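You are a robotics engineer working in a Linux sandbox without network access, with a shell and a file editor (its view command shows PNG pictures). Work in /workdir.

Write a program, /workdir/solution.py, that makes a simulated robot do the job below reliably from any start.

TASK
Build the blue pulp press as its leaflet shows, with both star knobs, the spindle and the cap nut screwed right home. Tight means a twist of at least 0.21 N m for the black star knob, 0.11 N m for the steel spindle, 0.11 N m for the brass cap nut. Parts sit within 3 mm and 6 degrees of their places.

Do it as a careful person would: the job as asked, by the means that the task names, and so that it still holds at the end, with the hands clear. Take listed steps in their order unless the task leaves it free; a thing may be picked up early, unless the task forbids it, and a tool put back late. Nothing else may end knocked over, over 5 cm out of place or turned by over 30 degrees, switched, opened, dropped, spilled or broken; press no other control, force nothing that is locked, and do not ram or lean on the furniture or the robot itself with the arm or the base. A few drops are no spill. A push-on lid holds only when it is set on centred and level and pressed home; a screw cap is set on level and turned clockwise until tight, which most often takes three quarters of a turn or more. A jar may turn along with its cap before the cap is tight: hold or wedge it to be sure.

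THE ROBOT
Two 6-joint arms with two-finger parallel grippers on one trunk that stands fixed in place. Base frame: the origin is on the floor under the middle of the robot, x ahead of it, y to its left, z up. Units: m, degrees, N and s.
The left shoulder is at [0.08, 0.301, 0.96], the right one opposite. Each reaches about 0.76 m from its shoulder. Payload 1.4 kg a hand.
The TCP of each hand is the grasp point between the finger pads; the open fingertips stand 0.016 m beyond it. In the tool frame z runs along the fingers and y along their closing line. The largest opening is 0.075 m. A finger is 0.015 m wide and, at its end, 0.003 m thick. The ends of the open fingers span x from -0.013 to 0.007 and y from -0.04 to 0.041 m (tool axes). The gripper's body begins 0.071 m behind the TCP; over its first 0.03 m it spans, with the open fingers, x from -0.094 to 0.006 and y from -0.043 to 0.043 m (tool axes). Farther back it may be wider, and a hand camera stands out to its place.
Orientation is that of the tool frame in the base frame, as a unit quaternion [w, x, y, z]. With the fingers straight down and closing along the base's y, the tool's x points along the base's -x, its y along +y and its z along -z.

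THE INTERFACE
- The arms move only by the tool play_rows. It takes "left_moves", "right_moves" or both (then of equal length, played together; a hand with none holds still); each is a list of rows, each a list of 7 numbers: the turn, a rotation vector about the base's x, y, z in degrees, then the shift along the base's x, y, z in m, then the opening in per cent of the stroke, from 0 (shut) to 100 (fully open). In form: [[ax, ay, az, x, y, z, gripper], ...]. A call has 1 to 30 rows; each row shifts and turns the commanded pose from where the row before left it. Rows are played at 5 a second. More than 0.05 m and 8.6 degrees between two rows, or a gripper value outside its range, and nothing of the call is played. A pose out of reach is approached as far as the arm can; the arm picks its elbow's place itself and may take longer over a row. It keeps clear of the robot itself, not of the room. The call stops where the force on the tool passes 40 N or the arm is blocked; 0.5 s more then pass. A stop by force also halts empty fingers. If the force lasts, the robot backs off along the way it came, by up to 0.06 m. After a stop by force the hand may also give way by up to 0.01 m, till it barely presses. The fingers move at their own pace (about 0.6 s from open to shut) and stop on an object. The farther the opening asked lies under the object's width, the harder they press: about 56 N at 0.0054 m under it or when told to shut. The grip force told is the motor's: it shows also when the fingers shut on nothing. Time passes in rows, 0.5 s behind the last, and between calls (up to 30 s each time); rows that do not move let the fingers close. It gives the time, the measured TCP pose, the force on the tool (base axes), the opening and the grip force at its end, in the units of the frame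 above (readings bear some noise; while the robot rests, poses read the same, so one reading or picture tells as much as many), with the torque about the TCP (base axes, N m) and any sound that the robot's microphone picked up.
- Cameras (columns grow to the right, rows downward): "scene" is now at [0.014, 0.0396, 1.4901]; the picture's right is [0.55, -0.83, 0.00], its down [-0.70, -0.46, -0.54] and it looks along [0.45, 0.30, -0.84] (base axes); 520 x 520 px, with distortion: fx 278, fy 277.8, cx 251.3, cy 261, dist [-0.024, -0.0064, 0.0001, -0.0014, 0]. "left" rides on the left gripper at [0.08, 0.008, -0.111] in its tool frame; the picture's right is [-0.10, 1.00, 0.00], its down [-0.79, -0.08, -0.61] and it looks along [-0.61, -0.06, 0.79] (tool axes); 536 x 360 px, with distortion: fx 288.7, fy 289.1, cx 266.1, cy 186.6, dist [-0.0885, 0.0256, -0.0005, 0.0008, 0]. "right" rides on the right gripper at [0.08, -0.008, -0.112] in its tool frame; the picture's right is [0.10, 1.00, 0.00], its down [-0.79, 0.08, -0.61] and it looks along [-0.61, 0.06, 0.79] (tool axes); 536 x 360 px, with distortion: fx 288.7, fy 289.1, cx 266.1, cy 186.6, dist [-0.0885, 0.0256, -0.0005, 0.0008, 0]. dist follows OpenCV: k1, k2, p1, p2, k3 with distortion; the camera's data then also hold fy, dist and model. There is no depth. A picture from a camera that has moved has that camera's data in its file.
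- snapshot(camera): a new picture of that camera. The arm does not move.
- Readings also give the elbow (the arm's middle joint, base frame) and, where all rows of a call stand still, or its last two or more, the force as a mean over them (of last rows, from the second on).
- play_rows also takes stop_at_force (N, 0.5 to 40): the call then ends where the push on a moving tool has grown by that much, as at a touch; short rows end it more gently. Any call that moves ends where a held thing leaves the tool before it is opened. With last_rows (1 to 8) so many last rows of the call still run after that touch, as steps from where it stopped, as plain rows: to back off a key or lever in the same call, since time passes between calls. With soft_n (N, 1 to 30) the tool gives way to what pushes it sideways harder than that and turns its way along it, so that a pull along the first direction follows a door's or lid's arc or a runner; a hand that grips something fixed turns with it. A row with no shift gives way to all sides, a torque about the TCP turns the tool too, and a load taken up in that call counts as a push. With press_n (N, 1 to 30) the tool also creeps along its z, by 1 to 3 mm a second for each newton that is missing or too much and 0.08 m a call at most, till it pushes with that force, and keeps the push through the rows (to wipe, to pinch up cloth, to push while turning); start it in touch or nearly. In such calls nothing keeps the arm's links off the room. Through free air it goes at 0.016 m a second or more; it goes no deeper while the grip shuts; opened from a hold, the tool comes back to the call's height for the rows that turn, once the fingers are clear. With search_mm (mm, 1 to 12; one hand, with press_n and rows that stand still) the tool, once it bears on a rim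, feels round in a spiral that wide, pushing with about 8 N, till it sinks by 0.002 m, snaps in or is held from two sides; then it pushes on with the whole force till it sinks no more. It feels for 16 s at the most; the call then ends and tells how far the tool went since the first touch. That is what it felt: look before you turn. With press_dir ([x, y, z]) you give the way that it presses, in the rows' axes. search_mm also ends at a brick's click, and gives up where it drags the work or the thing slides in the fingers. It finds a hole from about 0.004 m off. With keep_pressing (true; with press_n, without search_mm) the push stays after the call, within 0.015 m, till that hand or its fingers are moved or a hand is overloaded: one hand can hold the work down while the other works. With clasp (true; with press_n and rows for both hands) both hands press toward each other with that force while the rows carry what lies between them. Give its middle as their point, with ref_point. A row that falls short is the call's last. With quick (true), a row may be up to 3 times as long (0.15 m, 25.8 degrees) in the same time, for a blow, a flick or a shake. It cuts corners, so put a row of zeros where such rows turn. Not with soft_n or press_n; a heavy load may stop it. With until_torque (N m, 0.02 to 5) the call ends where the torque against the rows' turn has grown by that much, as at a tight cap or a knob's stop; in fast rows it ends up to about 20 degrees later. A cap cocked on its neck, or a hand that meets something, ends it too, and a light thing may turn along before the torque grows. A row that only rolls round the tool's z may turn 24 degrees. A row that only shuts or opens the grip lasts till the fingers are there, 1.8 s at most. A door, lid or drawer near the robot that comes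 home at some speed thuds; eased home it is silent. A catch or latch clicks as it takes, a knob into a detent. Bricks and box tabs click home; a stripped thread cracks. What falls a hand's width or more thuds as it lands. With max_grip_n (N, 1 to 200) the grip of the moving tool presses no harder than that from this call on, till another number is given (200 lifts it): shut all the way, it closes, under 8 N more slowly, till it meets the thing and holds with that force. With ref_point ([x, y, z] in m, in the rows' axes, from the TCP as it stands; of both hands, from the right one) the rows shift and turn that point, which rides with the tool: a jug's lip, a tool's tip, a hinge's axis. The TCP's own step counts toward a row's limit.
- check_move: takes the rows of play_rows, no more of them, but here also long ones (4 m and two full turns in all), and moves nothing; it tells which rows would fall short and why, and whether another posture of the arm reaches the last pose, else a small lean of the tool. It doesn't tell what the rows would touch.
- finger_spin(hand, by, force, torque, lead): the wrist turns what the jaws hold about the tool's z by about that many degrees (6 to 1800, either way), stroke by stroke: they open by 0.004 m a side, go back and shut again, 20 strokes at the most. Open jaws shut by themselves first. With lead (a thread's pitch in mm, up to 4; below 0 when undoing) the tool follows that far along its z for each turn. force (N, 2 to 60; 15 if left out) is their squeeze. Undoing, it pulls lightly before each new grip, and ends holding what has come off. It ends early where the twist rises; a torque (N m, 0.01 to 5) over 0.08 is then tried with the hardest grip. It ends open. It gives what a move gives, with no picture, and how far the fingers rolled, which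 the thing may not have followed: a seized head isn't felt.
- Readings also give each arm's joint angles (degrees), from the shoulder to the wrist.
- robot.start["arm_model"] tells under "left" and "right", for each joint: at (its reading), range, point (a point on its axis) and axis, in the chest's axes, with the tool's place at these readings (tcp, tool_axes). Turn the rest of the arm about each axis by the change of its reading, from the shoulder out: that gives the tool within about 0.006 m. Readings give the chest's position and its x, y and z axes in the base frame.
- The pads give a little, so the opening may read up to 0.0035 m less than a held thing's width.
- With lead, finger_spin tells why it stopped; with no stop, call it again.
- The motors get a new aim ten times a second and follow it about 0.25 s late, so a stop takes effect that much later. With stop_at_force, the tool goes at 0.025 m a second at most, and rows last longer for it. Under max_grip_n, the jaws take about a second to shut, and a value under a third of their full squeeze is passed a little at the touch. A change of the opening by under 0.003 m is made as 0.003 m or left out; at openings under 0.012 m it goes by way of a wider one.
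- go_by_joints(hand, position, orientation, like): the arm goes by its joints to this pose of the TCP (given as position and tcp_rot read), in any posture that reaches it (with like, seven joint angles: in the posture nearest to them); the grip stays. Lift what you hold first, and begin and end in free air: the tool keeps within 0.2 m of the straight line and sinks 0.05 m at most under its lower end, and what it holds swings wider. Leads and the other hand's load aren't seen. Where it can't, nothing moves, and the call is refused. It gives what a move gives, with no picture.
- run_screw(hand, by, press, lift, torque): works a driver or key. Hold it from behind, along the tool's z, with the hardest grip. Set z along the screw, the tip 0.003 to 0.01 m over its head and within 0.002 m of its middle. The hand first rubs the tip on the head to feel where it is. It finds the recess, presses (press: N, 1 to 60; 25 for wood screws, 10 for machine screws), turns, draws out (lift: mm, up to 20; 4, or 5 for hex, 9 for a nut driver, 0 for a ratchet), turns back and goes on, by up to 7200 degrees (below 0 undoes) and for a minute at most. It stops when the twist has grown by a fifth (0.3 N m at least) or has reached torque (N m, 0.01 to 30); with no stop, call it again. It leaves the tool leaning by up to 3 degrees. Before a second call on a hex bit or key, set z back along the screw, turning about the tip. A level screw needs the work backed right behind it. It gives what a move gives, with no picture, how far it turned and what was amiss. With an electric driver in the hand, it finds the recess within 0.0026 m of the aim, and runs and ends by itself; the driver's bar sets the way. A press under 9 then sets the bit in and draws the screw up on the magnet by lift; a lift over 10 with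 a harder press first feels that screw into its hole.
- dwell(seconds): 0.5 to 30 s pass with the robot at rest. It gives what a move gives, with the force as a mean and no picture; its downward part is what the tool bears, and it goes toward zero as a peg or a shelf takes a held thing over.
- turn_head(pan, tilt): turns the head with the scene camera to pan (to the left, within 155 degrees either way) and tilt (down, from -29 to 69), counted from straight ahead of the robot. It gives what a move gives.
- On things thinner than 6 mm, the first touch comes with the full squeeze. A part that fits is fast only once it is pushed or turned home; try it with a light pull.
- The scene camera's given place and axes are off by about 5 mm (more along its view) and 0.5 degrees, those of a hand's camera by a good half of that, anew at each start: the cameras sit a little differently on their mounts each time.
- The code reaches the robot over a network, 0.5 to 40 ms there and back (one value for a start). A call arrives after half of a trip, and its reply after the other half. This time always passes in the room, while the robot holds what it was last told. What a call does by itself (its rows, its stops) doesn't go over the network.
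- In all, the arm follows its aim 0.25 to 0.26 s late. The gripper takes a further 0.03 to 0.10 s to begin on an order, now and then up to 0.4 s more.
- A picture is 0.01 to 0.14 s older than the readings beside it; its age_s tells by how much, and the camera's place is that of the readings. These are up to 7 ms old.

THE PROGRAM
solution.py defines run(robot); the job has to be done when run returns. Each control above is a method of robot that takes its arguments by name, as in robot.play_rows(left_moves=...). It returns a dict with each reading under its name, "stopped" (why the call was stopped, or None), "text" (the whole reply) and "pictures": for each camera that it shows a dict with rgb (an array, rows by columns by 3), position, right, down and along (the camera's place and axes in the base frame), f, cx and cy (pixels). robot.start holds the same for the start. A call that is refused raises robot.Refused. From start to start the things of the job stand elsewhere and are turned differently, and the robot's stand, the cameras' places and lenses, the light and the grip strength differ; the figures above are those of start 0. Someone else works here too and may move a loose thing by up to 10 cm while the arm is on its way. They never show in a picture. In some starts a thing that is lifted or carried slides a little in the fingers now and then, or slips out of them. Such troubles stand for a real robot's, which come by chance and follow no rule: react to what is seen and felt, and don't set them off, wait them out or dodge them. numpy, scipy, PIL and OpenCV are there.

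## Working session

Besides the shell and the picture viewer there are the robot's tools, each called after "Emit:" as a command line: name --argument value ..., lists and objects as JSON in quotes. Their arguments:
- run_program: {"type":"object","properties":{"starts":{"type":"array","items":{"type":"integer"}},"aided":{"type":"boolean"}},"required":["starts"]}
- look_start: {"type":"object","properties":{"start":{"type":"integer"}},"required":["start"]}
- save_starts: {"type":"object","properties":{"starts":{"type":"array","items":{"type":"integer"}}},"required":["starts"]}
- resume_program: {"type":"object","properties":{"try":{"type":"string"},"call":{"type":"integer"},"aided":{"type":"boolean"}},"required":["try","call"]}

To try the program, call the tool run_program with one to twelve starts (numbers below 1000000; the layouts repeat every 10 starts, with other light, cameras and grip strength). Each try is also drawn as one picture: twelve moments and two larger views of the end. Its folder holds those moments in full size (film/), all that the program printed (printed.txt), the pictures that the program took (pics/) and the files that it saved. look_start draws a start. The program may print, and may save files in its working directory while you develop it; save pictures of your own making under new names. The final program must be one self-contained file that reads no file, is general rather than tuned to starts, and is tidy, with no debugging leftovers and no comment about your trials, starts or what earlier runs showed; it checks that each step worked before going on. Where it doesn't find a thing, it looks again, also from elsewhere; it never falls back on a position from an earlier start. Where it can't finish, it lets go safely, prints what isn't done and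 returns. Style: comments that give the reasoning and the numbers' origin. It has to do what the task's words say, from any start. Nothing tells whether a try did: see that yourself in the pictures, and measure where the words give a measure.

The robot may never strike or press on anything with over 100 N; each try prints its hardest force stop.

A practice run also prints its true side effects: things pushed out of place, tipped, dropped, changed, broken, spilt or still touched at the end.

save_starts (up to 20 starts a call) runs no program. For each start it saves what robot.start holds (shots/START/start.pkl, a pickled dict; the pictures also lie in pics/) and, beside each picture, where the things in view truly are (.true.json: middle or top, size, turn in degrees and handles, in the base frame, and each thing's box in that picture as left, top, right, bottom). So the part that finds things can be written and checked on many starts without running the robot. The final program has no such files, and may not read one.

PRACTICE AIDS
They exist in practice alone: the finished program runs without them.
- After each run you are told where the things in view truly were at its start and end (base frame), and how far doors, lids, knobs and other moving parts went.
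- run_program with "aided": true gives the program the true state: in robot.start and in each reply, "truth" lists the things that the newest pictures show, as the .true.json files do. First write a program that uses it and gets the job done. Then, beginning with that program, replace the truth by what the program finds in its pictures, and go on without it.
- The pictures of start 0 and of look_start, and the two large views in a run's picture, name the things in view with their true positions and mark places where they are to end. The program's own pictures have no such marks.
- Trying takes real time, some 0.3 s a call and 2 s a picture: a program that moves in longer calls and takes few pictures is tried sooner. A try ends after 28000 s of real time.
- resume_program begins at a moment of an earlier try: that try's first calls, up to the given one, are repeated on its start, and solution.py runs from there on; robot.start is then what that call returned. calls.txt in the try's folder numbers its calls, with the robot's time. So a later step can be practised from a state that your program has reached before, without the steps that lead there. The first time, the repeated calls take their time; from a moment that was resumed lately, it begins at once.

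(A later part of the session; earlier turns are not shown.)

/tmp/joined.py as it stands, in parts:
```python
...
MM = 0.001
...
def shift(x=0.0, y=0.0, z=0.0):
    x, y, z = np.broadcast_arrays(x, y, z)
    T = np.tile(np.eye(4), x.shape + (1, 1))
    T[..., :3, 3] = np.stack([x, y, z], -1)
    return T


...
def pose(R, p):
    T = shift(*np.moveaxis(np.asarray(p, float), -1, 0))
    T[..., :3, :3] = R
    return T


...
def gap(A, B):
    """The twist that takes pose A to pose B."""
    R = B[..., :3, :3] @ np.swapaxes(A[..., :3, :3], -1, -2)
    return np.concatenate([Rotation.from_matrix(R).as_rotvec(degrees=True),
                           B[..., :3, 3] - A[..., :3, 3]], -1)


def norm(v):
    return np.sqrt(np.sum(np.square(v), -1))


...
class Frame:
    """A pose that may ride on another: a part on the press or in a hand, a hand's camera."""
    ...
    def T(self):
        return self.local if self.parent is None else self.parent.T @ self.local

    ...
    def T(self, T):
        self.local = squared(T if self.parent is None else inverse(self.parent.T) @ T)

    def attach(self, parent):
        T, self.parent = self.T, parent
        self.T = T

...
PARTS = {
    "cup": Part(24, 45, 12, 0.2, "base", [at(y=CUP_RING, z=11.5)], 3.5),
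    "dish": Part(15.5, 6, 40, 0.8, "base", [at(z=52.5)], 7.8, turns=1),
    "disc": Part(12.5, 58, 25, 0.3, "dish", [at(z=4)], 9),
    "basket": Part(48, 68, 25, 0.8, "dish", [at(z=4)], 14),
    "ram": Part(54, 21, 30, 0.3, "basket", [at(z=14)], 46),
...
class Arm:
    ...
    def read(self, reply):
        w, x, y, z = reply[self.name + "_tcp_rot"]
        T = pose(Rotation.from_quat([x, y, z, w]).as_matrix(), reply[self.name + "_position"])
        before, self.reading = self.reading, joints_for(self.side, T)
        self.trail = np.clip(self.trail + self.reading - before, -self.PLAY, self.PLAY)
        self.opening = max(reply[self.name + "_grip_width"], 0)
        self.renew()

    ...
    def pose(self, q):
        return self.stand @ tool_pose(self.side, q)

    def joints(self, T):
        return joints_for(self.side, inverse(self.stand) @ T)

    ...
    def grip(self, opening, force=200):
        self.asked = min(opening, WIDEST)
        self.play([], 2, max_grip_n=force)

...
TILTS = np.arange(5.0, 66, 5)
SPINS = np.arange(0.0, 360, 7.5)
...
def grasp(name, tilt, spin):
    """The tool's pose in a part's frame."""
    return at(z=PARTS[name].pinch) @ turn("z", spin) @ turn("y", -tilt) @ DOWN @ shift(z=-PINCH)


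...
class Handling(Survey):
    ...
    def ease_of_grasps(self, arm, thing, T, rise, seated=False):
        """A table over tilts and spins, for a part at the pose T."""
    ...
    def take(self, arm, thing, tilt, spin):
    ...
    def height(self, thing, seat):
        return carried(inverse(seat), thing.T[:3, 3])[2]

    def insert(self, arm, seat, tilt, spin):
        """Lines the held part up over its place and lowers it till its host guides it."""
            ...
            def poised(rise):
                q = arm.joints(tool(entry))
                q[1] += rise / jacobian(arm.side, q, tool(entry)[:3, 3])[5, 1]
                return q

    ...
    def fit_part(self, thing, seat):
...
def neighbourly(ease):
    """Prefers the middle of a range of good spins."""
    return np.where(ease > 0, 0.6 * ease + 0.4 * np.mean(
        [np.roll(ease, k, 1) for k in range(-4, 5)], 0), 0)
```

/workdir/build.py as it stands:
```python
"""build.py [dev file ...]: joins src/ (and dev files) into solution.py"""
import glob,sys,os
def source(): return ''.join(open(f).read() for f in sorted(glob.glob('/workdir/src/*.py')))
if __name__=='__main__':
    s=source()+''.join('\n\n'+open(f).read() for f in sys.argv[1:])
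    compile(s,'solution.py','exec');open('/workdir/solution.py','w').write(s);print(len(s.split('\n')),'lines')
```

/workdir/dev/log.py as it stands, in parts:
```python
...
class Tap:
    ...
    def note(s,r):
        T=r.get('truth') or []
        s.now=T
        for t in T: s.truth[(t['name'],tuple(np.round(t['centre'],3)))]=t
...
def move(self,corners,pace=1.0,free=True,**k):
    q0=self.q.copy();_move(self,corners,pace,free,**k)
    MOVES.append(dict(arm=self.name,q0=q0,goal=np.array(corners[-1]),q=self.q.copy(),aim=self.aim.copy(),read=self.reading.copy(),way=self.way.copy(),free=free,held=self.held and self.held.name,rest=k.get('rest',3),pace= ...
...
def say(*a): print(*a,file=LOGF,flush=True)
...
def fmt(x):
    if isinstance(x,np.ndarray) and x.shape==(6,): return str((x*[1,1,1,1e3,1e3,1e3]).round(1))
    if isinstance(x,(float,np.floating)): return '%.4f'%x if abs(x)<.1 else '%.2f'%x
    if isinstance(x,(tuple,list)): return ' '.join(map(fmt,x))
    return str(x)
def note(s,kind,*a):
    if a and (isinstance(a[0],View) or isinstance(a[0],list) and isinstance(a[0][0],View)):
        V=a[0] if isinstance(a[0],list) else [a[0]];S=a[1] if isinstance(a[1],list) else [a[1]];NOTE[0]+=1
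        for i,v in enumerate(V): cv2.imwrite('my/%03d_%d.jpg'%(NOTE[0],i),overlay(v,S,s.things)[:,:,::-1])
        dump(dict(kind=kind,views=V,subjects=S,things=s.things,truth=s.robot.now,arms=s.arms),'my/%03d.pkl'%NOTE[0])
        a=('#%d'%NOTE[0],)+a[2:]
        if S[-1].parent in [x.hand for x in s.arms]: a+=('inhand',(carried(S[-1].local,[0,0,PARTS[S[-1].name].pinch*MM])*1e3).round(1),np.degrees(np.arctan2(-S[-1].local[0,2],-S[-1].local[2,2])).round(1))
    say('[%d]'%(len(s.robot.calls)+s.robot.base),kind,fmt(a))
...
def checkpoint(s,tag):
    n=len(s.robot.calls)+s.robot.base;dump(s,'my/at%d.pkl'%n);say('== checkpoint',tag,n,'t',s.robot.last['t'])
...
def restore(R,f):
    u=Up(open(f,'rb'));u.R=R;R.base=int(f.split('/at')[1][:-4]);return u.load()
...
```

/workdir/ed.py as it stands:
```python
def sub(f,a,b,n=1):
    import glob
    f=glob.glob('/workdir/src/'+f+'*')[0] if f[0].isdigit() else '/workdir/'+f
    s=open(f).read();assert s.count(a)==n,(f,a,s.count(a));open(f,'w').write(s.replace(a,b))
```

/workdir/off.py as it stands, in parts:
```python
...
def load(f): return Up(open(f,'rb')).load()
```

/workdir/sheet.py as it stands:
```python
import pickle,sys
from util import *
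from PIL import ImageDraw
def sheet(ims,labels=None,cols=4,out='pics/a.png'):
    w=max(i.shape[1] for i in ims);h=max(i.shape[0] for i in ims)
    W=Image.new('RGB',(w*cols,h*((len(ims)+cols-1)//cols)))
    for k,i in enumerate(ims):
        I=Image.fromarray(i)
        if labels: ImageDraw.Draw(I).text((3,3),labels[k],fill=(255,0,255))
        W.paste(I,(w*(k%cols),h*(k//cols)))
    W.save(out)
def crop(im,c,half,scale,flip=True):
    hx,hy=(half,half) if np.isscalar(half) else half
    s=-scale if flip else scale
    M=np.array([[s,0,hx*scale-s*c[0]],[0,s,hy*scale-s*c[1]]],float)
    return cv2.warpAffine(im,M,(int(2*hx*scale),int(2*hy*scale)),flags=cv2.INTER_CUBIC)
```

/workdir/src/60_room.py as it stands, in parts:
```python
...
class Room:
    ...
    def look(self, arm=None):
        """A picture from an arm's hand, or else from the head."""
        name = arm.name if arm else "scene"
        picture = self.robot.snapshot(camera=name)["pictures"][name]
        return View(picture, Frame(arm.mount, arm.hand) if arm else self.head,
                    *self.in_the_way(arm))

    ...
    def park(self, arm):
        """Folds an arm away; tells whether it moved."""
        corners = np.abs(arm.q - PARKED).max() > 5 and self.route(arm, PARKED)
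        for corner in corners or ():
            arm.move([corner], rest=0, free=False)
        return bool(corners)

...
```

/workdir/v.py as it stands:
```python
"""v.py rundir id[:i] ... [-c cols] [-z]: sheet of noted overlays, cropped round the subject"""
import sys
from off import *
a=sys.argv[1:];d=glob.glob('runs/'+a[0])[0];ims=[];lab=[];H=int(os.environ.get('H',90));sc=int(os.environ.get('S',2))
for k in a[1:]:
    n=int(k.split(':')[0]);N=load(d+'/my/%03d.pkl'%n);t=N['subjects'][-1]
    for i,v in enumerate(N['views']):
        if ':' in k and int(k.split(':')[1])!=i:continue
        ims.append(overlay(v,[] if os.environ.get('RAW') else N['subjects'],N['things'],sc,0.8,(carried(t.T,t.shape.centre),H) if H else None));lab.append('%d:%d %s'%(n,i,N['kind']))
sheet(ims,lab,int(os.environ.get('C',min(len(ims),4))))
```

```bash
cd /workdir && cut -c1-200 runs/016_start17/dev.txt | head -120
```

```text
[41] plan cup 0.91 left 35.00 90.00 90.00
[43] eye #1 0.76
[45] eye #2 0.76
   trim [[6.6,2.2,3.8 6.5,1.2,4.6 -5.2,-0.1,-7.0 0.9,-0.5,-0.1]] rot [ 0.1 -0.4  0.4]
   trim [[3.5,-1.0,1.9 2.3,1.7,0.8 -0.7,1.9,-2.4 -0.4,1.7,0.5 -1.5,1.8,-0.8 -1.0,1.5,-0.2 -1.6,-0.1,-0.9 -1.0,-0.1,-0.2]] rot [ 0.1 -0.5 -0.2]
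[59] grip [-0.1  0.4  0.2  1.7  0.1  1.5] 0.0446
[61] hold #3 0.66 inhand [0.4 0.  7.6] 34.30
[68] sight #4 0.72 0.76 inhand [ 1.9 -0.2  4.9] 33.10
   trim [[0.1,2.1,-0.5 -0.2,0.9,0.1 -0.5,0.5,-0.4 -0.4,0.4,-0.4]] rot [-0.3 -0.1  0.4]
[75] sight #5 0.73 0.75 inhand [ 2.1 -0.1  3.7] 31.30
[75] miss [-0.1  1.7  0.4 -0.  -0.9 -0.9] 0.97
   trim [[-0.0,-0.9,-0.9 -0.0,-0.5,-0.7 -0.4,0.4,-1.1 -0.2,0.2,-0.8 -0.5,0.4,-1.1 -0.2,0.3,-0.8 -0.4,0.4,-1.0 -0.0,0.1,-0.5 -0.1,0.1,-0.6 -0.1,0.1,-0.6 0.0,-0.0,-0.5 0.0,-0.4,-0.5 0.1,-0.5,-0.5]] rot 
[90] sight #6 0.72 0.76 inhand [ 2.2 -0.1  3.4] 31.10
[90] miss [ 0.3  1.9 -0.   0.4 -0.3 -0.7] 1.43
   trim [[0.4,-0.3,-0.7 0.4,-0.3,-0.7 0.1,0.4,-1.0 0.1,0.4,-1.2 0.4,-0.4,-0.9 0.2,-0.3,-1.0 0.0,0.4,-1.2 0.3,0.2,-1.0 0.4,0.1,-0.9 0.7,-0.2,-0.4 0.6,-0.1,-0.7 0.4,0.4,-0.8 0.4,-0.2,-0.6]] rot [ 0.8  1
[105] sight #7 0.73 0.77 inhand [ 2.1 -0.1  3.5] 31.10
[105] miss [ 0.9  1.9 -0.9  0.1 -0.1 -0.6] 1.58
[106] depth 0.0030 [ 0.9  1.9 -0.7 -0.4  0.3 -0.5]
[106] seat [ 0.9  1.9 -0.7 -0.4  0.3 -0.5]
[110] set #8 0.80 [ 0.   0.   0.7 -1.   0.   0.6] 0.43 0.0300 0.77 128.00 0
== checkpoint cup 110 t 209.3
[110] plan dish 0.85 left 20.00 90.00 90.00
[114] eye #9 0.83
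[116] eye #10 0.75
   trim [[0.4,0.3,0.1]] rot [ 0.1 -0.1  1.2]
   trim [[0.1,-1.6,-1.9 -0.7,0.9,-1.5 -0.5,0.9,-1.4 1.1,0.4,0.9]] rot [-0.5 -0.5  0.1]
[123] grip [ 0.5  0.5 -0.1 -0.5 -0.6 -0.2] 0.0050
[125] hold #11 0.72 inhand [-0.6  0.2  7.8] 19.20
[131] sight #12 0.72 0.75 inhand [-0.6  0.2  7.7] 19.10
   trim [[2.6,-2.6,5.2 0.2,-1.0,2.6 0.6,-1.3,3.0 0.4,-0.9,2.8 0.2,-0.5,2.4 -0.0,-0.4,2.2]] rot [ 0.1  0.1 -0.6]
[140] sight #13 0.71 0.73 inhand [-0.5  0.3  7.5] 19.10
[140] miss [ 0.3  0.  -0.6 -0.1  0.3  0.7] 0.94
[141] depth 0.0065 [-0.1 -0.6 -0.6  1.2 -0.6 -1.3]
[141] seat [-0.1 -0.6 -0.6  1.2 -0.6 -1.3]
[145] set #14 0.82 [ 0.   0.  -4.2 -0.1 -0.7 -0.8] 0.49 0.0300 0.80 -94.00 0
== checkpoint dish 145 t 273.5
[145] plan disc 0.49 left 15.00 30.00 90.00
[149] eye #15 0.86
[151] eye #16 0.87
   trim [[-1.1,0.6,-0.5]] rot [0.  0.3 0. ]
   trim [[-0.7,0.4,-2.6 -1.0,0.7,-2.5 -0.7,0.5,-1.9 0.4,-0.5,0.2]] rot [-0.4 -0.1  0.6]
[158] grip [ 0.4  0.1 -0.6 -0.4  0.5  0.2] 0.0564
[160] hold #17 0.84 inhand [-0.9  0.2  8.7] 14.90
[166] sight #18 0.74 0.77 inhand [-0.8  0.1  8.7] 14.80
   trim [[-0.6,-0.0,-0.4 0.1,-0.3,1.5]] rot [-0.2 -0.5 -0.3]
[171] sight #19 0.76 0.76 inhand [-0.9  0.2  8.8] 14.80
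[171] miss [-0.2 -0.4 -0.4 -0.4 -0.7  1.9] 0.70
   trim [[-0.4,-0.7,1.9 -0.5,-0.7,1.3 -0.6,-0.3,0.6 -0.6,0.9,-1.0 0.2,-0.1,0.8]] rot [-0.4 -0.2  0.8]
[178] sight #20 0.75 0.74 inhand [-0.8  0.2  8.4] 14.40
[178] miss [-0.4  0.1  0.8  0.3 -0.1 -0.4] 0.56
[179] depth 0.0085 [ -1.2  -0.2 -59.8   1.9  -1.2  -0.5]
[179] seat [ -1.2  -0.2 -59.8   1.9  -1.2  -0.5]
[183] set #21 0.87 [ 0.   0.  59.8 -1.5  0.6  0.9] 0.51 0.0300 0.80 -60.00 0
== checkpoint disc 183 t 337.5
[183] plan basket 0.97 left 25.00 15.00 37.50
[187] eye #22 0.73
[189] eye #23 0.66
   trim [[0.3,-0.2,1.7]] rot [ 0.2 -0.  -0. ]
   trim [[-0.0,0.2,-3.2 -0.4,0.1,-2.7 -0.2,-0.1,-0.5]] rot [-0.1  0.1  1.2]
[195] grip [ 0.1  0.  -1.2 -0.2  0.2  0.8] 0.0673
[197] hold #24 0.67 inhand [-0.2  0.2  9.8] 25.30
[204] sight #25 0.74 0.68 inhand [0.1 0.2 9. ] 25.10
   trim [[0.8,-0.1,1.5 0.6,0.0,1.3 0.4,-0.4,1.1 0.3,-0.3,0.9]] rot [-0.3  0.1  0.8]
[211] sight #26 0.72 0.65 inhand [0.  0.2 8.9] 25.10
[211] miss [-0.3  0.2  1.  -0.9  0.1 -0.5] 0.79
   trim [[-0.9,0.1,-0.5 -0.5,0.5,-0.0 0.2,0.8,0.2 0.2,0.7,0.0 0.1,0.8,-0.2 0.1,0.1,0.6]] rot [ 0.1 -0.4 -0.7]
[219] sight #27 0.71 0.61 inhand [0.  0.2 9.1] 25.20
[219] miss [ 0.1 -0.4 -0.7 -0.1  0.3 -0.4] 0.46
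[220] depth 0.0010 [ -0.2  -0.6 -24.5   0.2   0.  -13. ]
   trim [[-0.8,-0.1,0.9 -0.1,-0.2,1.6]] rot [ 0.  -0.2 -0.4]
[225] sight #28 0.72 0.63 inhand [-0.2  0.3  9.5] 25.10
[225] miss [-0.   0.2 -0.4 -1.2  0.4  1. ] 0.64
   trim [[-1.2,0.4,1.0 -1.2,0.4,0.3 3.6,-2.2,5.7 1.9,-1.3,3.9 1.1,-0.9,3.4 1.1,-0.9,3.2 1.4,-1.0,3.1 -0.9,0.3,-4.9 -0.4,0.0,-3.8 -0.6,0.1,-3.3 -0.1,-0.2,-0.3]] rot [-0.3  0.3  0.3]
[238] sight #29 0.70 0.61 inhand [0.  0.3 9.1] 25.20
[238] miss [-0.2  0.2  0.4  0.7 -0.8 -0. ] 0.39
   trim [[0.7,-0.8,-0.0 -0.8,0.6,-1.5 -2.2,1.2,-3.1 -2.0,1.1,-3.0 1.0,-0.6,0.5 0.2,-0.1,-0.7]] rot [-0.1  0.2  0. ]
[246] sight #30 0.71 0.63 inhand [-0.   0.3  9.1] 25.10
[246] miss [ 0.1  0.2 -0.   0.3  0.1 -0.9] 0.56
[247] depth 0.0099 [ -0.7  -0.8 -23.7   2.8  -1.   -4.1]
[248] seat [  0.1   0.1 -23.7   0.    0.4  -0.4]
[252] set #31 0.71 [ 0.   0.  23.7  0.  -0.6  0.1] 0.51 0.0290 0.83 -148.00 0
== checkpoint basket 252 t 436.6
[252] plan ram 0.99 left 25.00 97.50 37.50
[258] eye #32 0.79
[260] eye #33 0.74
   trim [[-0.2,-0.5,-2.0]] rot [0. 0. 0.]
   trim [[0.2,-0.4,-3.8 -1.8,-0.1,-5.0 -1.0,-0.1,-2.1 -0.9,-0.0,-1.9 -0.5,0.1,-0.3]] rot [ 0.2 -0.5 -0.1]
[268] grip [-0.2  0.4  0.1  0.6 -0.3  0.8] 0.0208
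[270] hold #34 0.68 inhand [-1.1 -0.2  9.3] 25.80
[277] sight #35 0.77 0.61 inhand [0.3 0.  6.5] 25.00
   trim [[-0.6,1.2,-2.2 -0.5,0.7,-1.8 -0.2,0.3,0.2]] rot [-0.2  0.3  0.4]
[283] sight #36 0.78 0.66 inhand [0.7 0.1 6.4] 25.00
[283] miss [-0.1  0.1  0.4  0.2  0.5 -0.1] 0.69
[284] depth 0.0110 [ -0.1  -1.3  60.5   1.9  -0.6 -35. ]
[285] seat [ 0.  -0.2 60.2  1.6 -0.3 -0.8]
[289] set #37 0.66 [  0.    0.  -60.2  -1.3  -0.4   0.7] 0.51 0.0280 0.84 40.00 0
== checkpoint ram 289 t 502.4
[289] plan pillar 0.85 left 45.00 37.50 37.50
[293] eye #38 0.80
[295] eye #39 0.67
   trim [[1.7,-1.6,3.0 -1.1,1.4,-4.0 -1.9,1.4,-4.8 -2.0,1.5,-5.2 1.3,-1.1,1.4 1.0,-0.8,0.6]] rot [-0.1 -0.2 -0.2]
   trim [[-0.4,-0.1,-8.0 -1.2,0.5,-7.8 0.6,-0.3,-2.4 -0.3,0.3,0.2]] rot [-0.1  0.1 -0. ]
[307] grip [ 0.1 -0.1  0.  -0.1  0.1 -0.4] 0.0192
[309] hold #40 0.87 inhand [-0.4 -0.   8.4] 46.60
[315] sight #41 0.73 0.79 inhand [0.4 0.1 7.1] 45.70
   trim [[-0.1,0.8,0.9 0.3,0.9,1.2 0.1,1.0,1.0 -0.0,-0.1,1.4]] rot [ 0.2 -0.1  0. ]
[322] sight #42 0.81 0.77 inhand [0.4 0.1 6.9] 45.70
[322] miss [ 0.  -0.1 -0.1 -1.2 -1.1  1.1] 0.57
   trim [[-1.2,-1.1,1.1 -1.4,-0.8,0.4 -0.2,0.2,0.3]] rot [ 0.6 -0.7 -0.9]
[327] sight #43 0.84 0.77 inhand [0.6 0.1 6.8] 45.30
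[327] miss [ 1.  -0.5 -1.   0.2  0.1  1. ] 0.63
[328] depth 0.0099 [   0.7   -1.6   -1.     1.    -0.1 -104.1]
[329] seat [-0.2  0.3  0.   0.5 -1.  -0.3]
[333] set #44 0.87 [ 0.   0.  -0.   0.4  0.6  0.1] 0.51 0.10 0.84 39.00 0 0.60 0.0520 0.78 -100.00 0
== checkpoint pillar 333 t 578.2
[333] plan pillar 0.79 left 45.00 22.50 52.50
[336] eye #45 0.84
[338] eye #46 0.84
   trim [[-1.0,2.0,1.7 -0.8,2.0,1.9 -0.4,1.8,2.5 -0.0,1.4,2.4 1.3,-2.7,1.8 -0.1,-2.1,-0.3 0.6,-1.9,1.1 -0.2,-1.5,-0.2 0.3,-1.4,1.0 1.5,2.5,0.2 1.8,2.4,0.2 1.6,1.5,0.9 -1.3,1.4,-3.0]] rot [0.  0.6 0.3]
   trim [[0.3,0.8,-2.3 0.2,-1.2,-0.4 -0.0,-0.5,-0.6]] rot [-0.7  0.3 -0.6]
```

View /workdir/runs/016_start17/film.png

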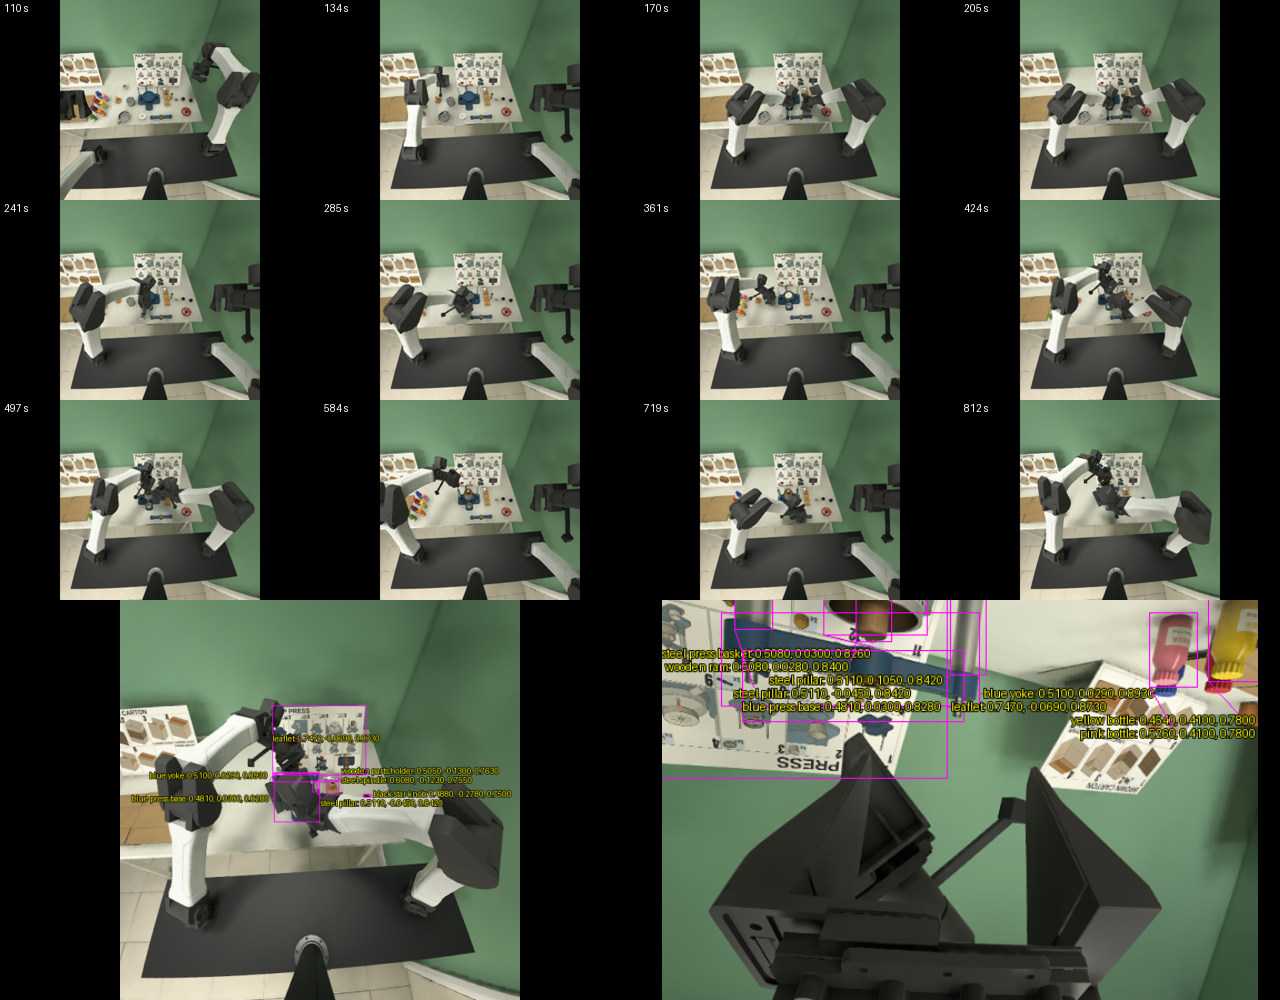

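```bash
cd /workdir && cut -c1-170 runs/016_start17/dev.txt | tail -n +121 | grep -v trim; ls runs/016_start17/ runs/016_start17/pics | head -20; tail -3 runs/016_start17/calls.txt | cut -c1-300
```

```text
[356] grip [ 0.7 -0.2  0.6 -0.4  0.5  0.7] 0.0192
[358] hold #47 0.86 inhand [-0.3  0.3  9.2] 44.60
[365] sight #48 0.70 0.68 inhand [-0.4  0.2  9.2] 45.20
[370] sight #49 0.81 0.75 inhand [-1.3  0.1  9.6] 47.00
[370] miss [-1.3 -1.4  0.2  0.6 -1.6 -0.8] 0.40
[385] sight #50 0.80 0.73 inhand [-1.3  0.1  9.6] 46.80
[385] miss [-0.8 -1.4 -0.1 -1.1  0.4  0.1] 1.38
[400] sight #51 0.79 0.73 inhand [-1.7  0.1 10.1] 47.30
[400] miss [-1.1 -2.  -0.1  0.4 -0.8  0.2] 1.28
[401] depth -0.0159 [  -0.4   -0.7  -29.6   -0.5    0.2 -129.9]
[409] sight #52 0.77 0.75 inhand [-1.5  0.1 10. ] 47.40
[409] miss [ 0.2 -0.6 -0.6 -0.   0.3 -2.4] 0.63
[410] depth -0.0003 [  -0.1   -0.8  -30.1    0.4    0.  -114.3]
[416] sight #53 0.75 0.72 inhand [-1.6  0.1 10.2] 47.50
[416] miss [ 0.4 -0.2 -0.5 -0.2  0.1 -1.3] 0.98
[417] depth 0.0053 [  -0.2   -0.8  -29.9    1.2   -1.  -108.7]
[418] seat [  0.5   0.4 -29.4  -1.7   1.6  -2.7]
[422] set #54 0.72 [ 0.   0.  29.4  0.3 -0.1  0. ] 0.51 0.10 0.84 39.00 0 0.51 -0.0450 0.84 -72.00 0
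== checkpoint pillar 422 t 702.7
[422] plan yoke 0.78 left 40.00 7.50 7.50
[426] eye #55 0.78
[428] eye #56 0.80
[437] grip [ 0.4 -0.4 -1.  -0.2  0.3  0.4] 0.0353
[439] hold #57 0.79 inhand [0.1 0.2 8.2] 39.40
[445] sight #58 0.72 0.83 inhand [0.3 0.  8.1] 39.50
[460] sight #59 0.74 0.85 inhand [0.3 0.1 8.1] 39.50
[460] miss [-1.5 -1.7  1.6  1.2 -0.6  4. ] 4.21
[475] sight #60 0.79 0.84 inhand [0.3 0.  8.1] 39.50
[475] miss [-1.3 -1.3  1.3 -0.6  0.3 -0.4] 1.15
[490] sight #61 0.77 0.84 inhand [0.3 0.  8.1] 39.50
[490] miss [-1.3 -1.6  1.1  0.4  0.1 -0.5] 1.36
[491] depth -0.0219 [ -0.3   0.5   1.1  -1.6   1.3 -55.9]
[495] sight #62 0.78 0.82 inhand [ 0.2 -0.   8.1] 39.50
[495] miss [ 0.1 -0.6 -0.2 -0.3  0.2  1.1] 0.82
[496] depth 0.0080 [ -0.2  -1.3  -0.2   0.6  -0.3 -26. ]
[497] seat [-0.2  0.2 -0.   0.9  0.5  0.6]
[501] set #63 0.79 [ 0.   0.  -0.5  0.7 -0.5  0.4] 0.51 0.0290 0.89 -90.00 0
== checkpoint yoke 501 t 812.4
runs/016_start17/:
calls.txt
dev.txt
film
film.png
my
pics
printed.txt
solution.py

runs/016_start17/pics:
061_left.json
061_left.png
063_left.json
063_left.png
082_left.json
082_left.png
090_left.json
090_left.png
091_right.json
499 809.4 s play_rows
500 812.4 s play_rows
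501 812.4 s snapshot
```

```bash
cd /workdir
cat > e.py <<'E'
from ed import sub
sub('80',"""            q[1] = poised(-min(entry + 2 * MM, 8 * MM))[1]
""","""            q[1] += poised(-min(entry + 2 * MM, 8 * MM))[1] - poised(5 * MM)[1]
""")
sub('80',"""            if depth > min(entry - 1.2 * MM, 3.5 * MM):""","""            if depth > min(entry - 1.2 * MM, 3.5 * MM) or thing.name in ("knob","nut"):""")
E
python3 e.py
cat > dev/t_knob.py <<'E'
def tr(s,name,near):
    L=[t for t in s.robot.now if t['name'].endswith(name)]
    if not L:return None
    t=min(L,key=lambda t:norm(np.array(t['centre'])-near));return t
def run(robot):
    R=Tap(robot);s=restore(R,open('/workdir/resume.txt').read().strip())
    try:
        name='knob';part=PARTS[name]
        thing=[t for t in s.things if t.name==name and t.parent is None][0];seat=Frame(part.seats[0],s.base)
        for a in s.arms:
            e=s.ease_of_grasps(a,thing,seat.T,.016,True);say(a.name);say('\n'.join(''.join('%d'%min(9,np.ceil(9*x)) for x in r) for r in e))
        arm,tool=s.fit_part(thing,seat)
        s.look(arm);say(tr(s,name,thing.T[:3,3]))
        s.note('seat',gap(thing.T,seat.T))
        checkpoint(s,'on rod')
    except Exception: say(traceback.format_exc())
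E
python3 build.py dev/log.py dev/t_knob.py; echo /workdir/runs/016_start17/my/at501.pkl > resume.txt
```

```text
1831 lines
```

Emit:
resume_program --try "016_start17" --call 501 --aided true

```text
start 17: the program ran to its end; ended at 918 s after 68 calls; force stops 0; side effects: pp knob1 is still touched; picture: runs/017_start17/film.png
truly, at the start (base frame, m): white drip cup middle [0.656, 0.257, 0.756], turned 130.0 degrees; steel juice dish middle [0.338, 0.242, 0.751], turned -132.0 degrees; white drain disc middle [0.345, 0.086, 0.747], turned -115.0 degrees; steel press basket middle [0.476, 0.185, 0.77], turned -167.0 degrees; wooden ram middle [0.512, 0.308, 0.77], turned 81.0 degrees; steel pillar middle [0.503, -0.17, 0.78], turned 39.0 degrees; steel pillar middle [0.597, 0.052, 0.78], turned -100.0 degrees; blue yoke middle [0.329, -0.063, 0.751], turned -91.0 degrees; red hand wheel middle [0.364, -0.28, 0.752], turned -97.0 degrees; black star knob middle [0.468, -0.343, 0.75], turned -132.0 degrees; black star knob middle [0.488, -0.278, 0.75], turned -18.0 degrees; steel spindle middle [0.608, -0.123, 0.755], turned -104.0 degrees; brass cap nut middle [0.485, -0.216, 0.75], turned 117.0 degrees; blue press base middle [0.481, 0.03, 0.828], turned -90.0 degrees; orange bottle middle [0.382, 0.41, 0.78], turned -103.0 degrees; yellow bottle middle [0.454, 0.41, 0.78], turned -89.0 degrees
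truly, at the end (base frame, m): white drip cup middle [0.426, 0.03, 0.768], turned 128.0 degrees; steel juice dish middle [0.495, 0.032, 0.803], turned -92.0 degrees; steel press basket middle [0.509, 0.032, 0.826], turned -145.0 degrees; wooden ram middle [0.509, 0.031, 0.84], turned 40.0 degrees; steel pillar middle [0.51, -0.045, 0.842], turned -78.0 degrees; blue yoke middle [0.5, 0.031, 0.885], turned -97.0 degrees; red hand wheel middle [0.364, -0.28, 0.752], turned -97.0 degrees; black star knob middle [0.468, -0.343, 0.75], turned -132.0 degrees; black star knob middle [0.511, 0.107, 0.927], turned 6.0 degrees; steel spindle middle [0.608, -0.123, 0.755], turned -104.0 degrees; brass cap nut middle [0.484, -0.217, 0.75], turned 117.0 degrees; blue press base middle [0.48, 0.03, 0.828], turned -90.0 degrees; yellow bottle middle [0.454, 0.41, 0.78], turned -89.0 degrees; orange bottle middle [0.382, 0.41, 0.78], turned -103.0 degrees; pink bottle middle [0.526, 0.41, 0.78], turned -75.0 degrees; wooden parts holder middle [0.505, -0.13, 0.763], turned -90.0 degrees
```

```bash
cd /workdir; cut -c1-400 runs/017_start17/dev.txt
```

```text
left
000000000000000000000000000000000000000000000000
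000000000000000000000000000000000000000000000000
002457877777765420000000000000000000000000000000
258999777777777775100000000000000000000000000000
599999766666666666500000000000000000000000000000
889998666666666666620000000000000000000000000002
888898666666666666630000000000000000000000000004
888897666666666666640000000000000000000000000005
888897666666666666650000000000000000000000000006
888996666666666666660000000000000000000000000007
899986666666666666660000000000000000000000000007
999987777777777777760000000000000000000000000007
799977777777777777650000000000000000000000000007
right
000000000000000000000000000000000000000000000000
000000000000000000000000000000000000000000000000
000000000000000000000000000000000000000000000000
000000000000000000000000000000000000000000000000
000000000000000000000000000000000000000000000000
000000000000000000000000000000000000000000000000
000000000000000000000000000000000000000000000000
000000000000000046640000000000000000000000000000
000000000000036666666830000000000000000000000000
000000000000666666667880000000000000000000000000
000000000005666666667840000000000000000000000000
000000000007777777778900000000000000000000000000
000000000077777777778900000000000000000000000000
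[501] plan knob 0.71 right 50.00 142.50 157.50
[505] eye #1 0.59
[507] eye #2 0.84
   trim [[-1.8,-0.7,1.8 -1.3,0.0,2.0 1.0,-0.3,3.2 1.1,-0.5,3.1 -0.8,0.0,-0.5]] rot [-0.4 -0.4 -1.3]
   trim [[-0.9,-5.1,-2.8 -1.0,-4.8,-2.7 -0.3,1.2,-0.4 -0.5,-1.1,-0.7]] rot [-0.1 -0.3 -0.5]
[518] grip [0.1 0.2 0.5 0.6 1.4 1.2] 0.0325
[520] hold #3 0.77 inhand [ 0.3 -0.1  9.1] 50.50
[526] sight #4 0.74 0.67 inhand [ 0.4 -0.1  8.8] 50.40
   trim [[-3.8,2.9,-0.5 -6.0,0.9,-6.6 -5.2,0.6,-7.4 -0.2,-0.8,-5.1 1.4,1.1,10.1 -7.6,-5.5,-14.6 -4.8,-3.3,-12.7 -2.1,-1.2,-7.3 1.0,1.4,5.2 -7.5,-4.9,-21.4 -5.5,-3.4,-16.1 2.0,2.1,5.4 -4.1,-2.4,-8.7]] rot [ 0.7 -0.7 -1.1]
[542] sight #5 0.73 0.69 inhand [ 1.  -0.1  7.9] 50.50
[542] miss [  0.9  -0.6  -3.8  -5.6  -2.9 -13.7] 10.25
   trim [[-2.8,-3.3,4.4 -4.3,-2.7,3.2 -3.7,-2.3,2.4 -0.6,-0.1,-1.1 -2.6,-1.9,-0.3 -2.6,-1.9,-0.6 -2.1,-1.3,-0.2 -0.6,0.0,2.7 -2.9,-1.6,-2.5 -3.0,-1.5,-2.5 -2.5,-1.6,-8.9 -2.1,-1.2,-0.0 0.8,0.8,4.4]] rot [ 0.2 -0.9  0.5]
[559] sight #6 0.74 0.67 inhand [ 0.7 -0.1  8.2] 50.30
[559] miss [ 0.1 -0.7 -6.2 -3.4 -1.9 -3.4] 2.10
   trim [[-3.1,-2.2,1.5 -3.4,-2.4,0.4 -0.7,-0.1,4.7 -1.1,-0.4,3.2 0.1,0.1,-2.3]] rot [ 0.   0.3 -0.1]
[567] sight #7 0.72 0.70 inhand [ 0.7 -0.2  8.2] 50.40
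[567] miss [ 0.2  0.2 -7.8  0.3 -0.2 -2.6] 0.92
[568] depth -0.0003 [  0.1   0.2 -25.4  -1.8  -1.7 -16.3]
{'name': 'black star knob', 'centre': [0.511, 0.107, 0.927], 'size': [0.033, 0.033, 0.021], 'yaw': 6.0, 'tilt': 1, 'foot_top_z': [0.916, 0.937]}
[569] seat [  0.1   0.2 -25.4  -1.8  -1.7 -16.3]
== checkpoint on rod 569 t 918.1
```

```bash
cd /workdir && H=130 S=2 python3 v.py 017_start17 4 7; head -30 runs/017_start17/calls.txt | tail -22;  sed -n '500,525p' runs/017_start17/calls.txt; python3 - <<'E'
from off import *
for i in (1,3,4,5,7):
    N=load('runs/017_start17/my/%03d.pkl'%i);print(i,[(t['name'][-6:],t['centre'],t['yaw'],t['tilt']) for t in N['truth'] if t['name'][-4:] in('yoke','llar','base')])
E
```

```text
9 23.5 s snapshot
10 29.8 s play_rows
11 29.8 s snapshot
12 34.9 s play_rows
13 34.9 s snapshot
14 39.3 s play_rows
15 42.7 s play_rows
16 42.7 s snapshot
17 47.3 s play_rows
18 53.5 s play_rows
19 53.5 s snapshot
20 58.5 s play_rows
21 58.5 s snapshot
22 63.9 s play_rows
23 63.9 s snapshot
24 67.7 s play_rows
25 67.8 s snapshot
26 74.2 s play_rows
27 74.2 s snapshot
28 79.6 s play_rows
29 79.6 s snapshot
30 85.1 s play_rows
500 810.9 s play_rows
501 810.9 s snapshot
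502 816.2 s play_rows
503 818.4 s play_rows
504 822.0 s play_rows
505 822.0 s snapshot
506 825.1 s play_rows
507 825.1 s snapshot
508 826.6 s play_rows
509 827.7 s play_rows
510 828.8 s play_rows
511 830.0 s play_rows
512 830.9 s play_rows
513 833.5 s play_rows
514 834.6 s play_rows
515 835.8 s play_rows
516 836.9 s play_rows
517 837.7 s play_rows
518 839.6 s play_rows
519 842.1 s play_rows
520 842.2 s snapshot
521 846.8 s play_rows
522 850.5 s play_rows
523 852.5 s play_rows
524 858.8 s play_rows
525 858.8 s snapshot
1 [('pillar', [0.639, -0.236, 0.75], -1.0, 90), ('pillar', [0.51, -0.045, 0.842], -78.0, 0), ('e yoke', [0.5, 0.031, 0.885], -97.0, 7), ('s base', [0.48, 0.03, 0.828], -90.0, 0)]
3 [('pillar', [0.639, -0.236, 0.75], -1.0, 90), ('pillar', [0.51, -0.045, 0.842], -78.0, 0), ('e yoke', [0.5, 0.031, 0.885], -97.0, 7), ('s base', [0.48, 0.03, 0.828], -90.0, 0)]
4 [('pillar', [0.639, -0.236, 0.75], -1.0, 90), ('pillar', [0.51, -0.045, 0.842], -78.0, 0), ('e yoke', [0.5, 0.031, 0.885], -97.0, 7), ('s base', [0.48, 0.03, 0.828], -90.0, 0)]
5 [('pillar', [0.639, -0.236, 0.75], -1.0, 90), ('pillar', [0.51, -0.045, 0.842], -78.0, 0), ('e yoke', [0.5, 0.031, 0.885], -97.0, 7), ('s base', [0.48, 0.03, 0.828], -90.0, 0)]
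7 [('pillar', [0.639, -0.236, 0.75], -1.0, 90), ('pillar', [0.51, -0.045, 0.842], -78.0, 0), ('e yoke', [0.5, 0.031, 0.885], -97.0, 7), ('s base', [0.48, 0.03, 0.828], -90.0, 0)]
```

View /workdir/pics/a.png

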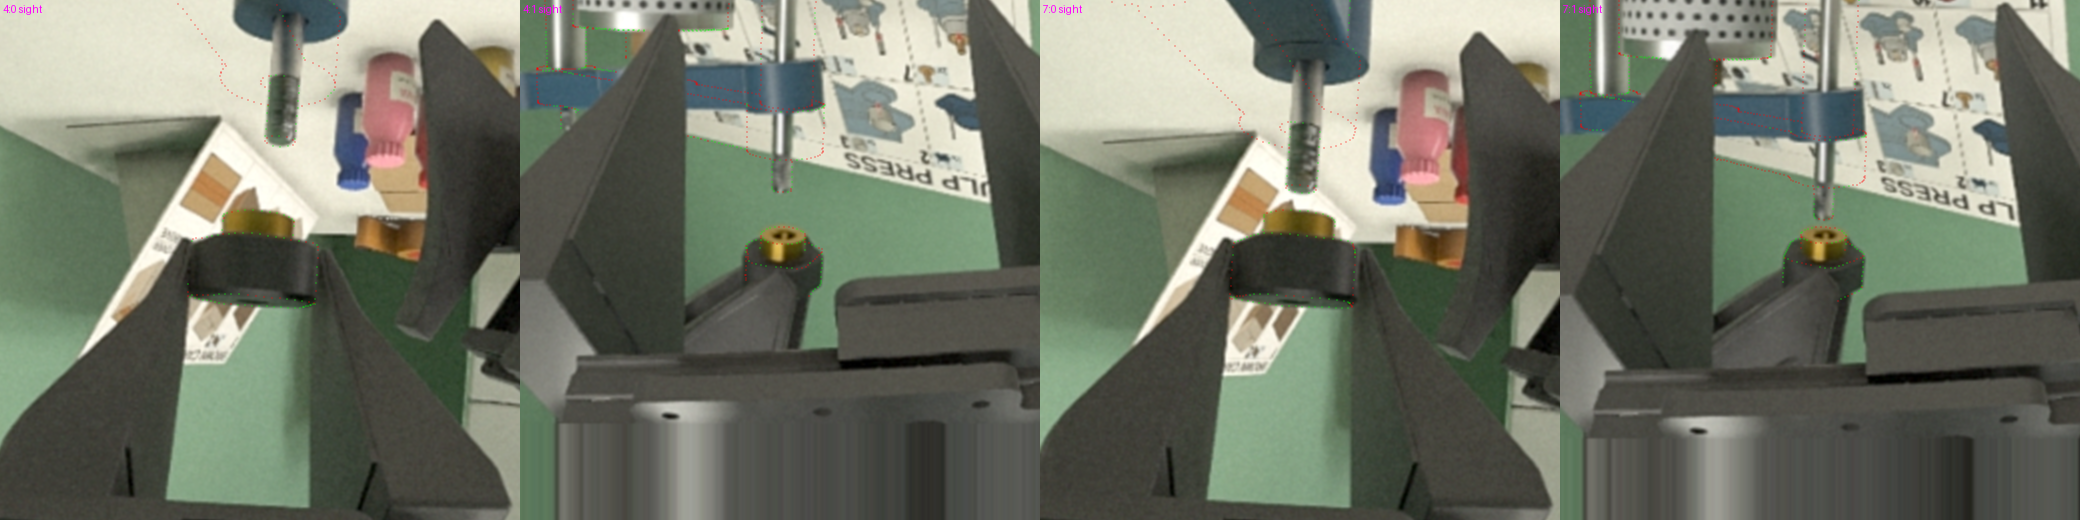

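```bash
cd /workdir && paste <(awk '{print $1,$2}' runs/014_start17/calls.txt) <(awk '{print $2}' runs/016_start17/calls.txt) <(awk '{print $2}' runs/017_start17/calls.txt) | head -44 | tail -8;  paste <(awk '{print $1,$2,$4}' runs/016_start17/calls.txt) <(awk '{print $2}' runs/017_start17/calls.txt) | awk '{d=$4-$2; if ((d-p>0.11||p-d>0.11)&&NR<502) print $0,d; p=d}' | head -30; ps aux --sort=-%cpu | head -5
```

```text
37 101.7	101.7	101.7
38 105.9	105.9	105.9
39 110.2	110.2	110.2
40 110.3	110.3	110.3
41 114.4	114.4	114.4
42 148.1	121.0	121.0
43 148.2	121.1	121.1
44 150.2	123.2	123.2
112 216.3 play_rows	216.5 0.2
142 270.0 play_rows	270.0 0
152 288.9 play_rows	288.7 -0.2
180 333.2 play_rows	332.5 -0.7
198 367.6 play_rows	367.0 -0.6
253 438.6 play_rows	437.7 -0.9
254 444.5 play_rows	443.4 -1.1
256 448.3 play_rows	447.1 -1.2
272 472.4 play_rows	471.0 -1.4
329 572.6 play_rows	571.1 -1.5
356 612.3 play_rows	611.1 -1.2
423 707.7 play_rows	706.6 -1.1
498 808.7 play_rows	807.2 -1.5
USER       PID %CPU %MEM    VSZ   RSS TTY      STAT START   TIME COMMAND
root         1  0.3  0.3  65392 13440 ?        S<Ll 03:00   0:28 /process_api --firecracker-init --addr 0.0.0.0:2024 --max-ws-buffer-size 32768 --block-local-connections --log-vsock-port 5002 --control-vsock-port 5001 --listen-vsock-port 2024 --tcp-readiness-only --auth-required
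root      1884  0.3  0.0      0     0 ?        I    03:37   0:16 [kdamond.0]
```

```bash
cd /workdir
cat > dev/t_knob.py <<'E'
def tr(s,name,near):
    L=[t for t in s.robot.now if t['name'].endswith(name)]
    if not L:return None
    t=min(L,key=lambda t:norm(np.array(t['centre'])-near));return t['centre'],t['yaw'],t['tilt']
def arcs(ease):
    best=(0,0,0,0)
    for tilt,e in zip(TILTS,ease):
        for k in range(48):
            n=0
            while n<17 and e[(k-n)%48]>.45:n+=1
            best=max(best,(n-tilt/50,tilt,SPINS[k],7.5*(n-1)))
    return best
def run(robot):
    R=Tap(robot);s=restore(R,open('/workdir/resume.txt').read().strip())
    try:
        name='knob';part=PARTS[name]
        thing=[t for t in s.things if t.name==name and t.parent is None][0];seat=Frame(part.seats[1],s.base)
        arm=s.arms[1]
        e=s.ease_of_grasps(arm,thing,seat.T,.016,True);e0=s.ease_of_grasps(arm,thing,thing.T,.05)
        say('\n'.join(''.join('%d'%min(9,np.ceil(9*x)) for x in r)+' '+''.join('%d'%min(9,np.ceil(9*x)) for x in r0) for r,r0 in zip(e,e0)))
        _,tilt,s0,arc=arcs(e*(e0.max(1,keepdims=True)>.8));say(tilt,s0,arc)
        s.park(s.arms[0])
        s.take(arm,thing,tilt,SPINS[neighbourly(e0)[list(TILTS).index(tilt)].argmax()])
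        tool=s.insert(arm,seat,tilt,s0)
        s.park(s.arms[0]);s.look(arm);P=thing.T[:3,3];say(tr(s,name,P))
        checkpoint(s,'on rod')
        z=s.height(thing,seat.T);G=thing.local.copy()
        path=lambda a,b,z:arm.joints(seat.T@shift(z=z)@grasp(name,tilt,np.linspace(a,b,12)))
        arm.held=None;thing.attach(s.base)
        for k in range(40):
            Q=path(s0,s0-arc,z)
            arm.move(Q,1.2,free=False,push=np.array([0,0,0,0,0,-2.]))
            lag=gap(arm.hand.T,arm.pose(Q[-1]));m=R.last['right_moment'];w=arm.opening
            s.look(arm);t=tr(s,name,P);say(k,'t',R.last['t'],t,fmt(lag),(Q[-1]-arm.q).round(1),m,w,R.calls[-2][2]['text'].split('\n')[0][:100] if k==0 else '',[c[2].get('sound') for c in R.calls[-5:] if c[2].get('sound')])
            z=t[0][2]-.0105-.74-.16
            arm.grip(.047)
            Q=path(s0-arc,s0,z);arm.move(Q,1.2)
            say('     back',fmt(gap(arm.hand.T,arm.pose(Q[-1]))))
            arm.grip(0,15)
            if z<.001 and k>3 and abs(lag[2])>5:break
    except Exception: say(traceback.format_exc())
E
python3 build.py dev/log.py dev/t_knob.py
```

```text
1856 lines
```

Emit:
resume_program --try "016_start17" --call 501 --aided true

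```text
start 17: the program ran to its end; ended at 1347 s after 193 calls; force stops 0; side effects: pp knob1 is still touched; picture: runs/018_start17/film.png
truly, at the start (base frame, m): white drip cup middle [0.656, 0.257, 0.756], turned 130.0 degrees; steel juice dish middle [0.338, 0.242, 0.751], turned -132.0 degrees; white drain disc middle [0.345, 0.086, 0.747], turned -115.0 degrees; steel press basket middle [0.476, 0.185, 0.77], turned -167.0 degrees; wooden ram middle [0.512, 0.308, 0.77], turned 81.0 degrees; steel pillar middle [0.503, -0.17, 0.78], turned 39.0 degrees; steel pillar middle [0.597, 0.052, 0.78], turned -100.0 degrees; blue yoke middle [0.329, -0.063, 0.751], turned -91.0 degrees; red hand wheel middle [0.364, -0.28, 0.752], turned -97.0 degrees; black star knob middle [0.468, -0.343, 0.75], turned -132.0 degrees; black star knob middle [0.488, -0.278, 0.75], turned -18.0 degrees; steel spindle middle [0.608, -0.123, 0.755], turned -104.0 degrees; brass cap nut middle [0.485, -0.216, 0.75], turned 117.0 degrees; blue press base middle [0.481, 0.03, 0.828], turned -90.0 degrees; orange bottle middle [0.382, 0.41, 0.78], turned -103.0 degrees; yellow bottle middle [0.454, 0.41, 0.78], turned -89.0 degrees
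truly, at the end (base frame, m): white drip cup middle [0.427, 0.03, 0.768], turned 128.0 degrees; steel juice dish middle [0.495, 0.032, 0.803], turned -92.0 degrees; steel press basket middle [0.509, 0.032, 0.826], turned -145.0 degrees; wooden ram middle [0.509, 0.031, 0.84], turned 40.0 degrees; steel pillar middle [0.639, -0.236, 0.75], turned -1.0 degrees; steel pillar middle [0.51, -0.045, 0.842], turned -78.0 degrees; blue yoke middle [0.5, 0.031, 0.893], turned -98.0 degrees; red hand wheel middle [0.364, -0.28, 0.752], turned -97.0 degrees; black star knob middle [0.51, -0.045, 0.91], turned 110.0 degrees; steel spindle middle [0.608, -0.123, 0.755], turned -104.0 degrees; brass cap nut middle [0.484, -0.217, 0.75], turned 117.0 degrees; blue press base middle [0.48, 0.03, 0.828], turned -90.0 degrees; wooden parts holder middle [0.505, -0.13, 0.763], turned -90.0 degrees; leaflet middle [0.747, -0.069, 0.873], turned -90.0 degrees; orange bottle middle [0.382, 0.41, 0.78], turned -103.0 degrees; green bottle middle [0.346, 0.474, 0.78], turned -110.0 degrees
```

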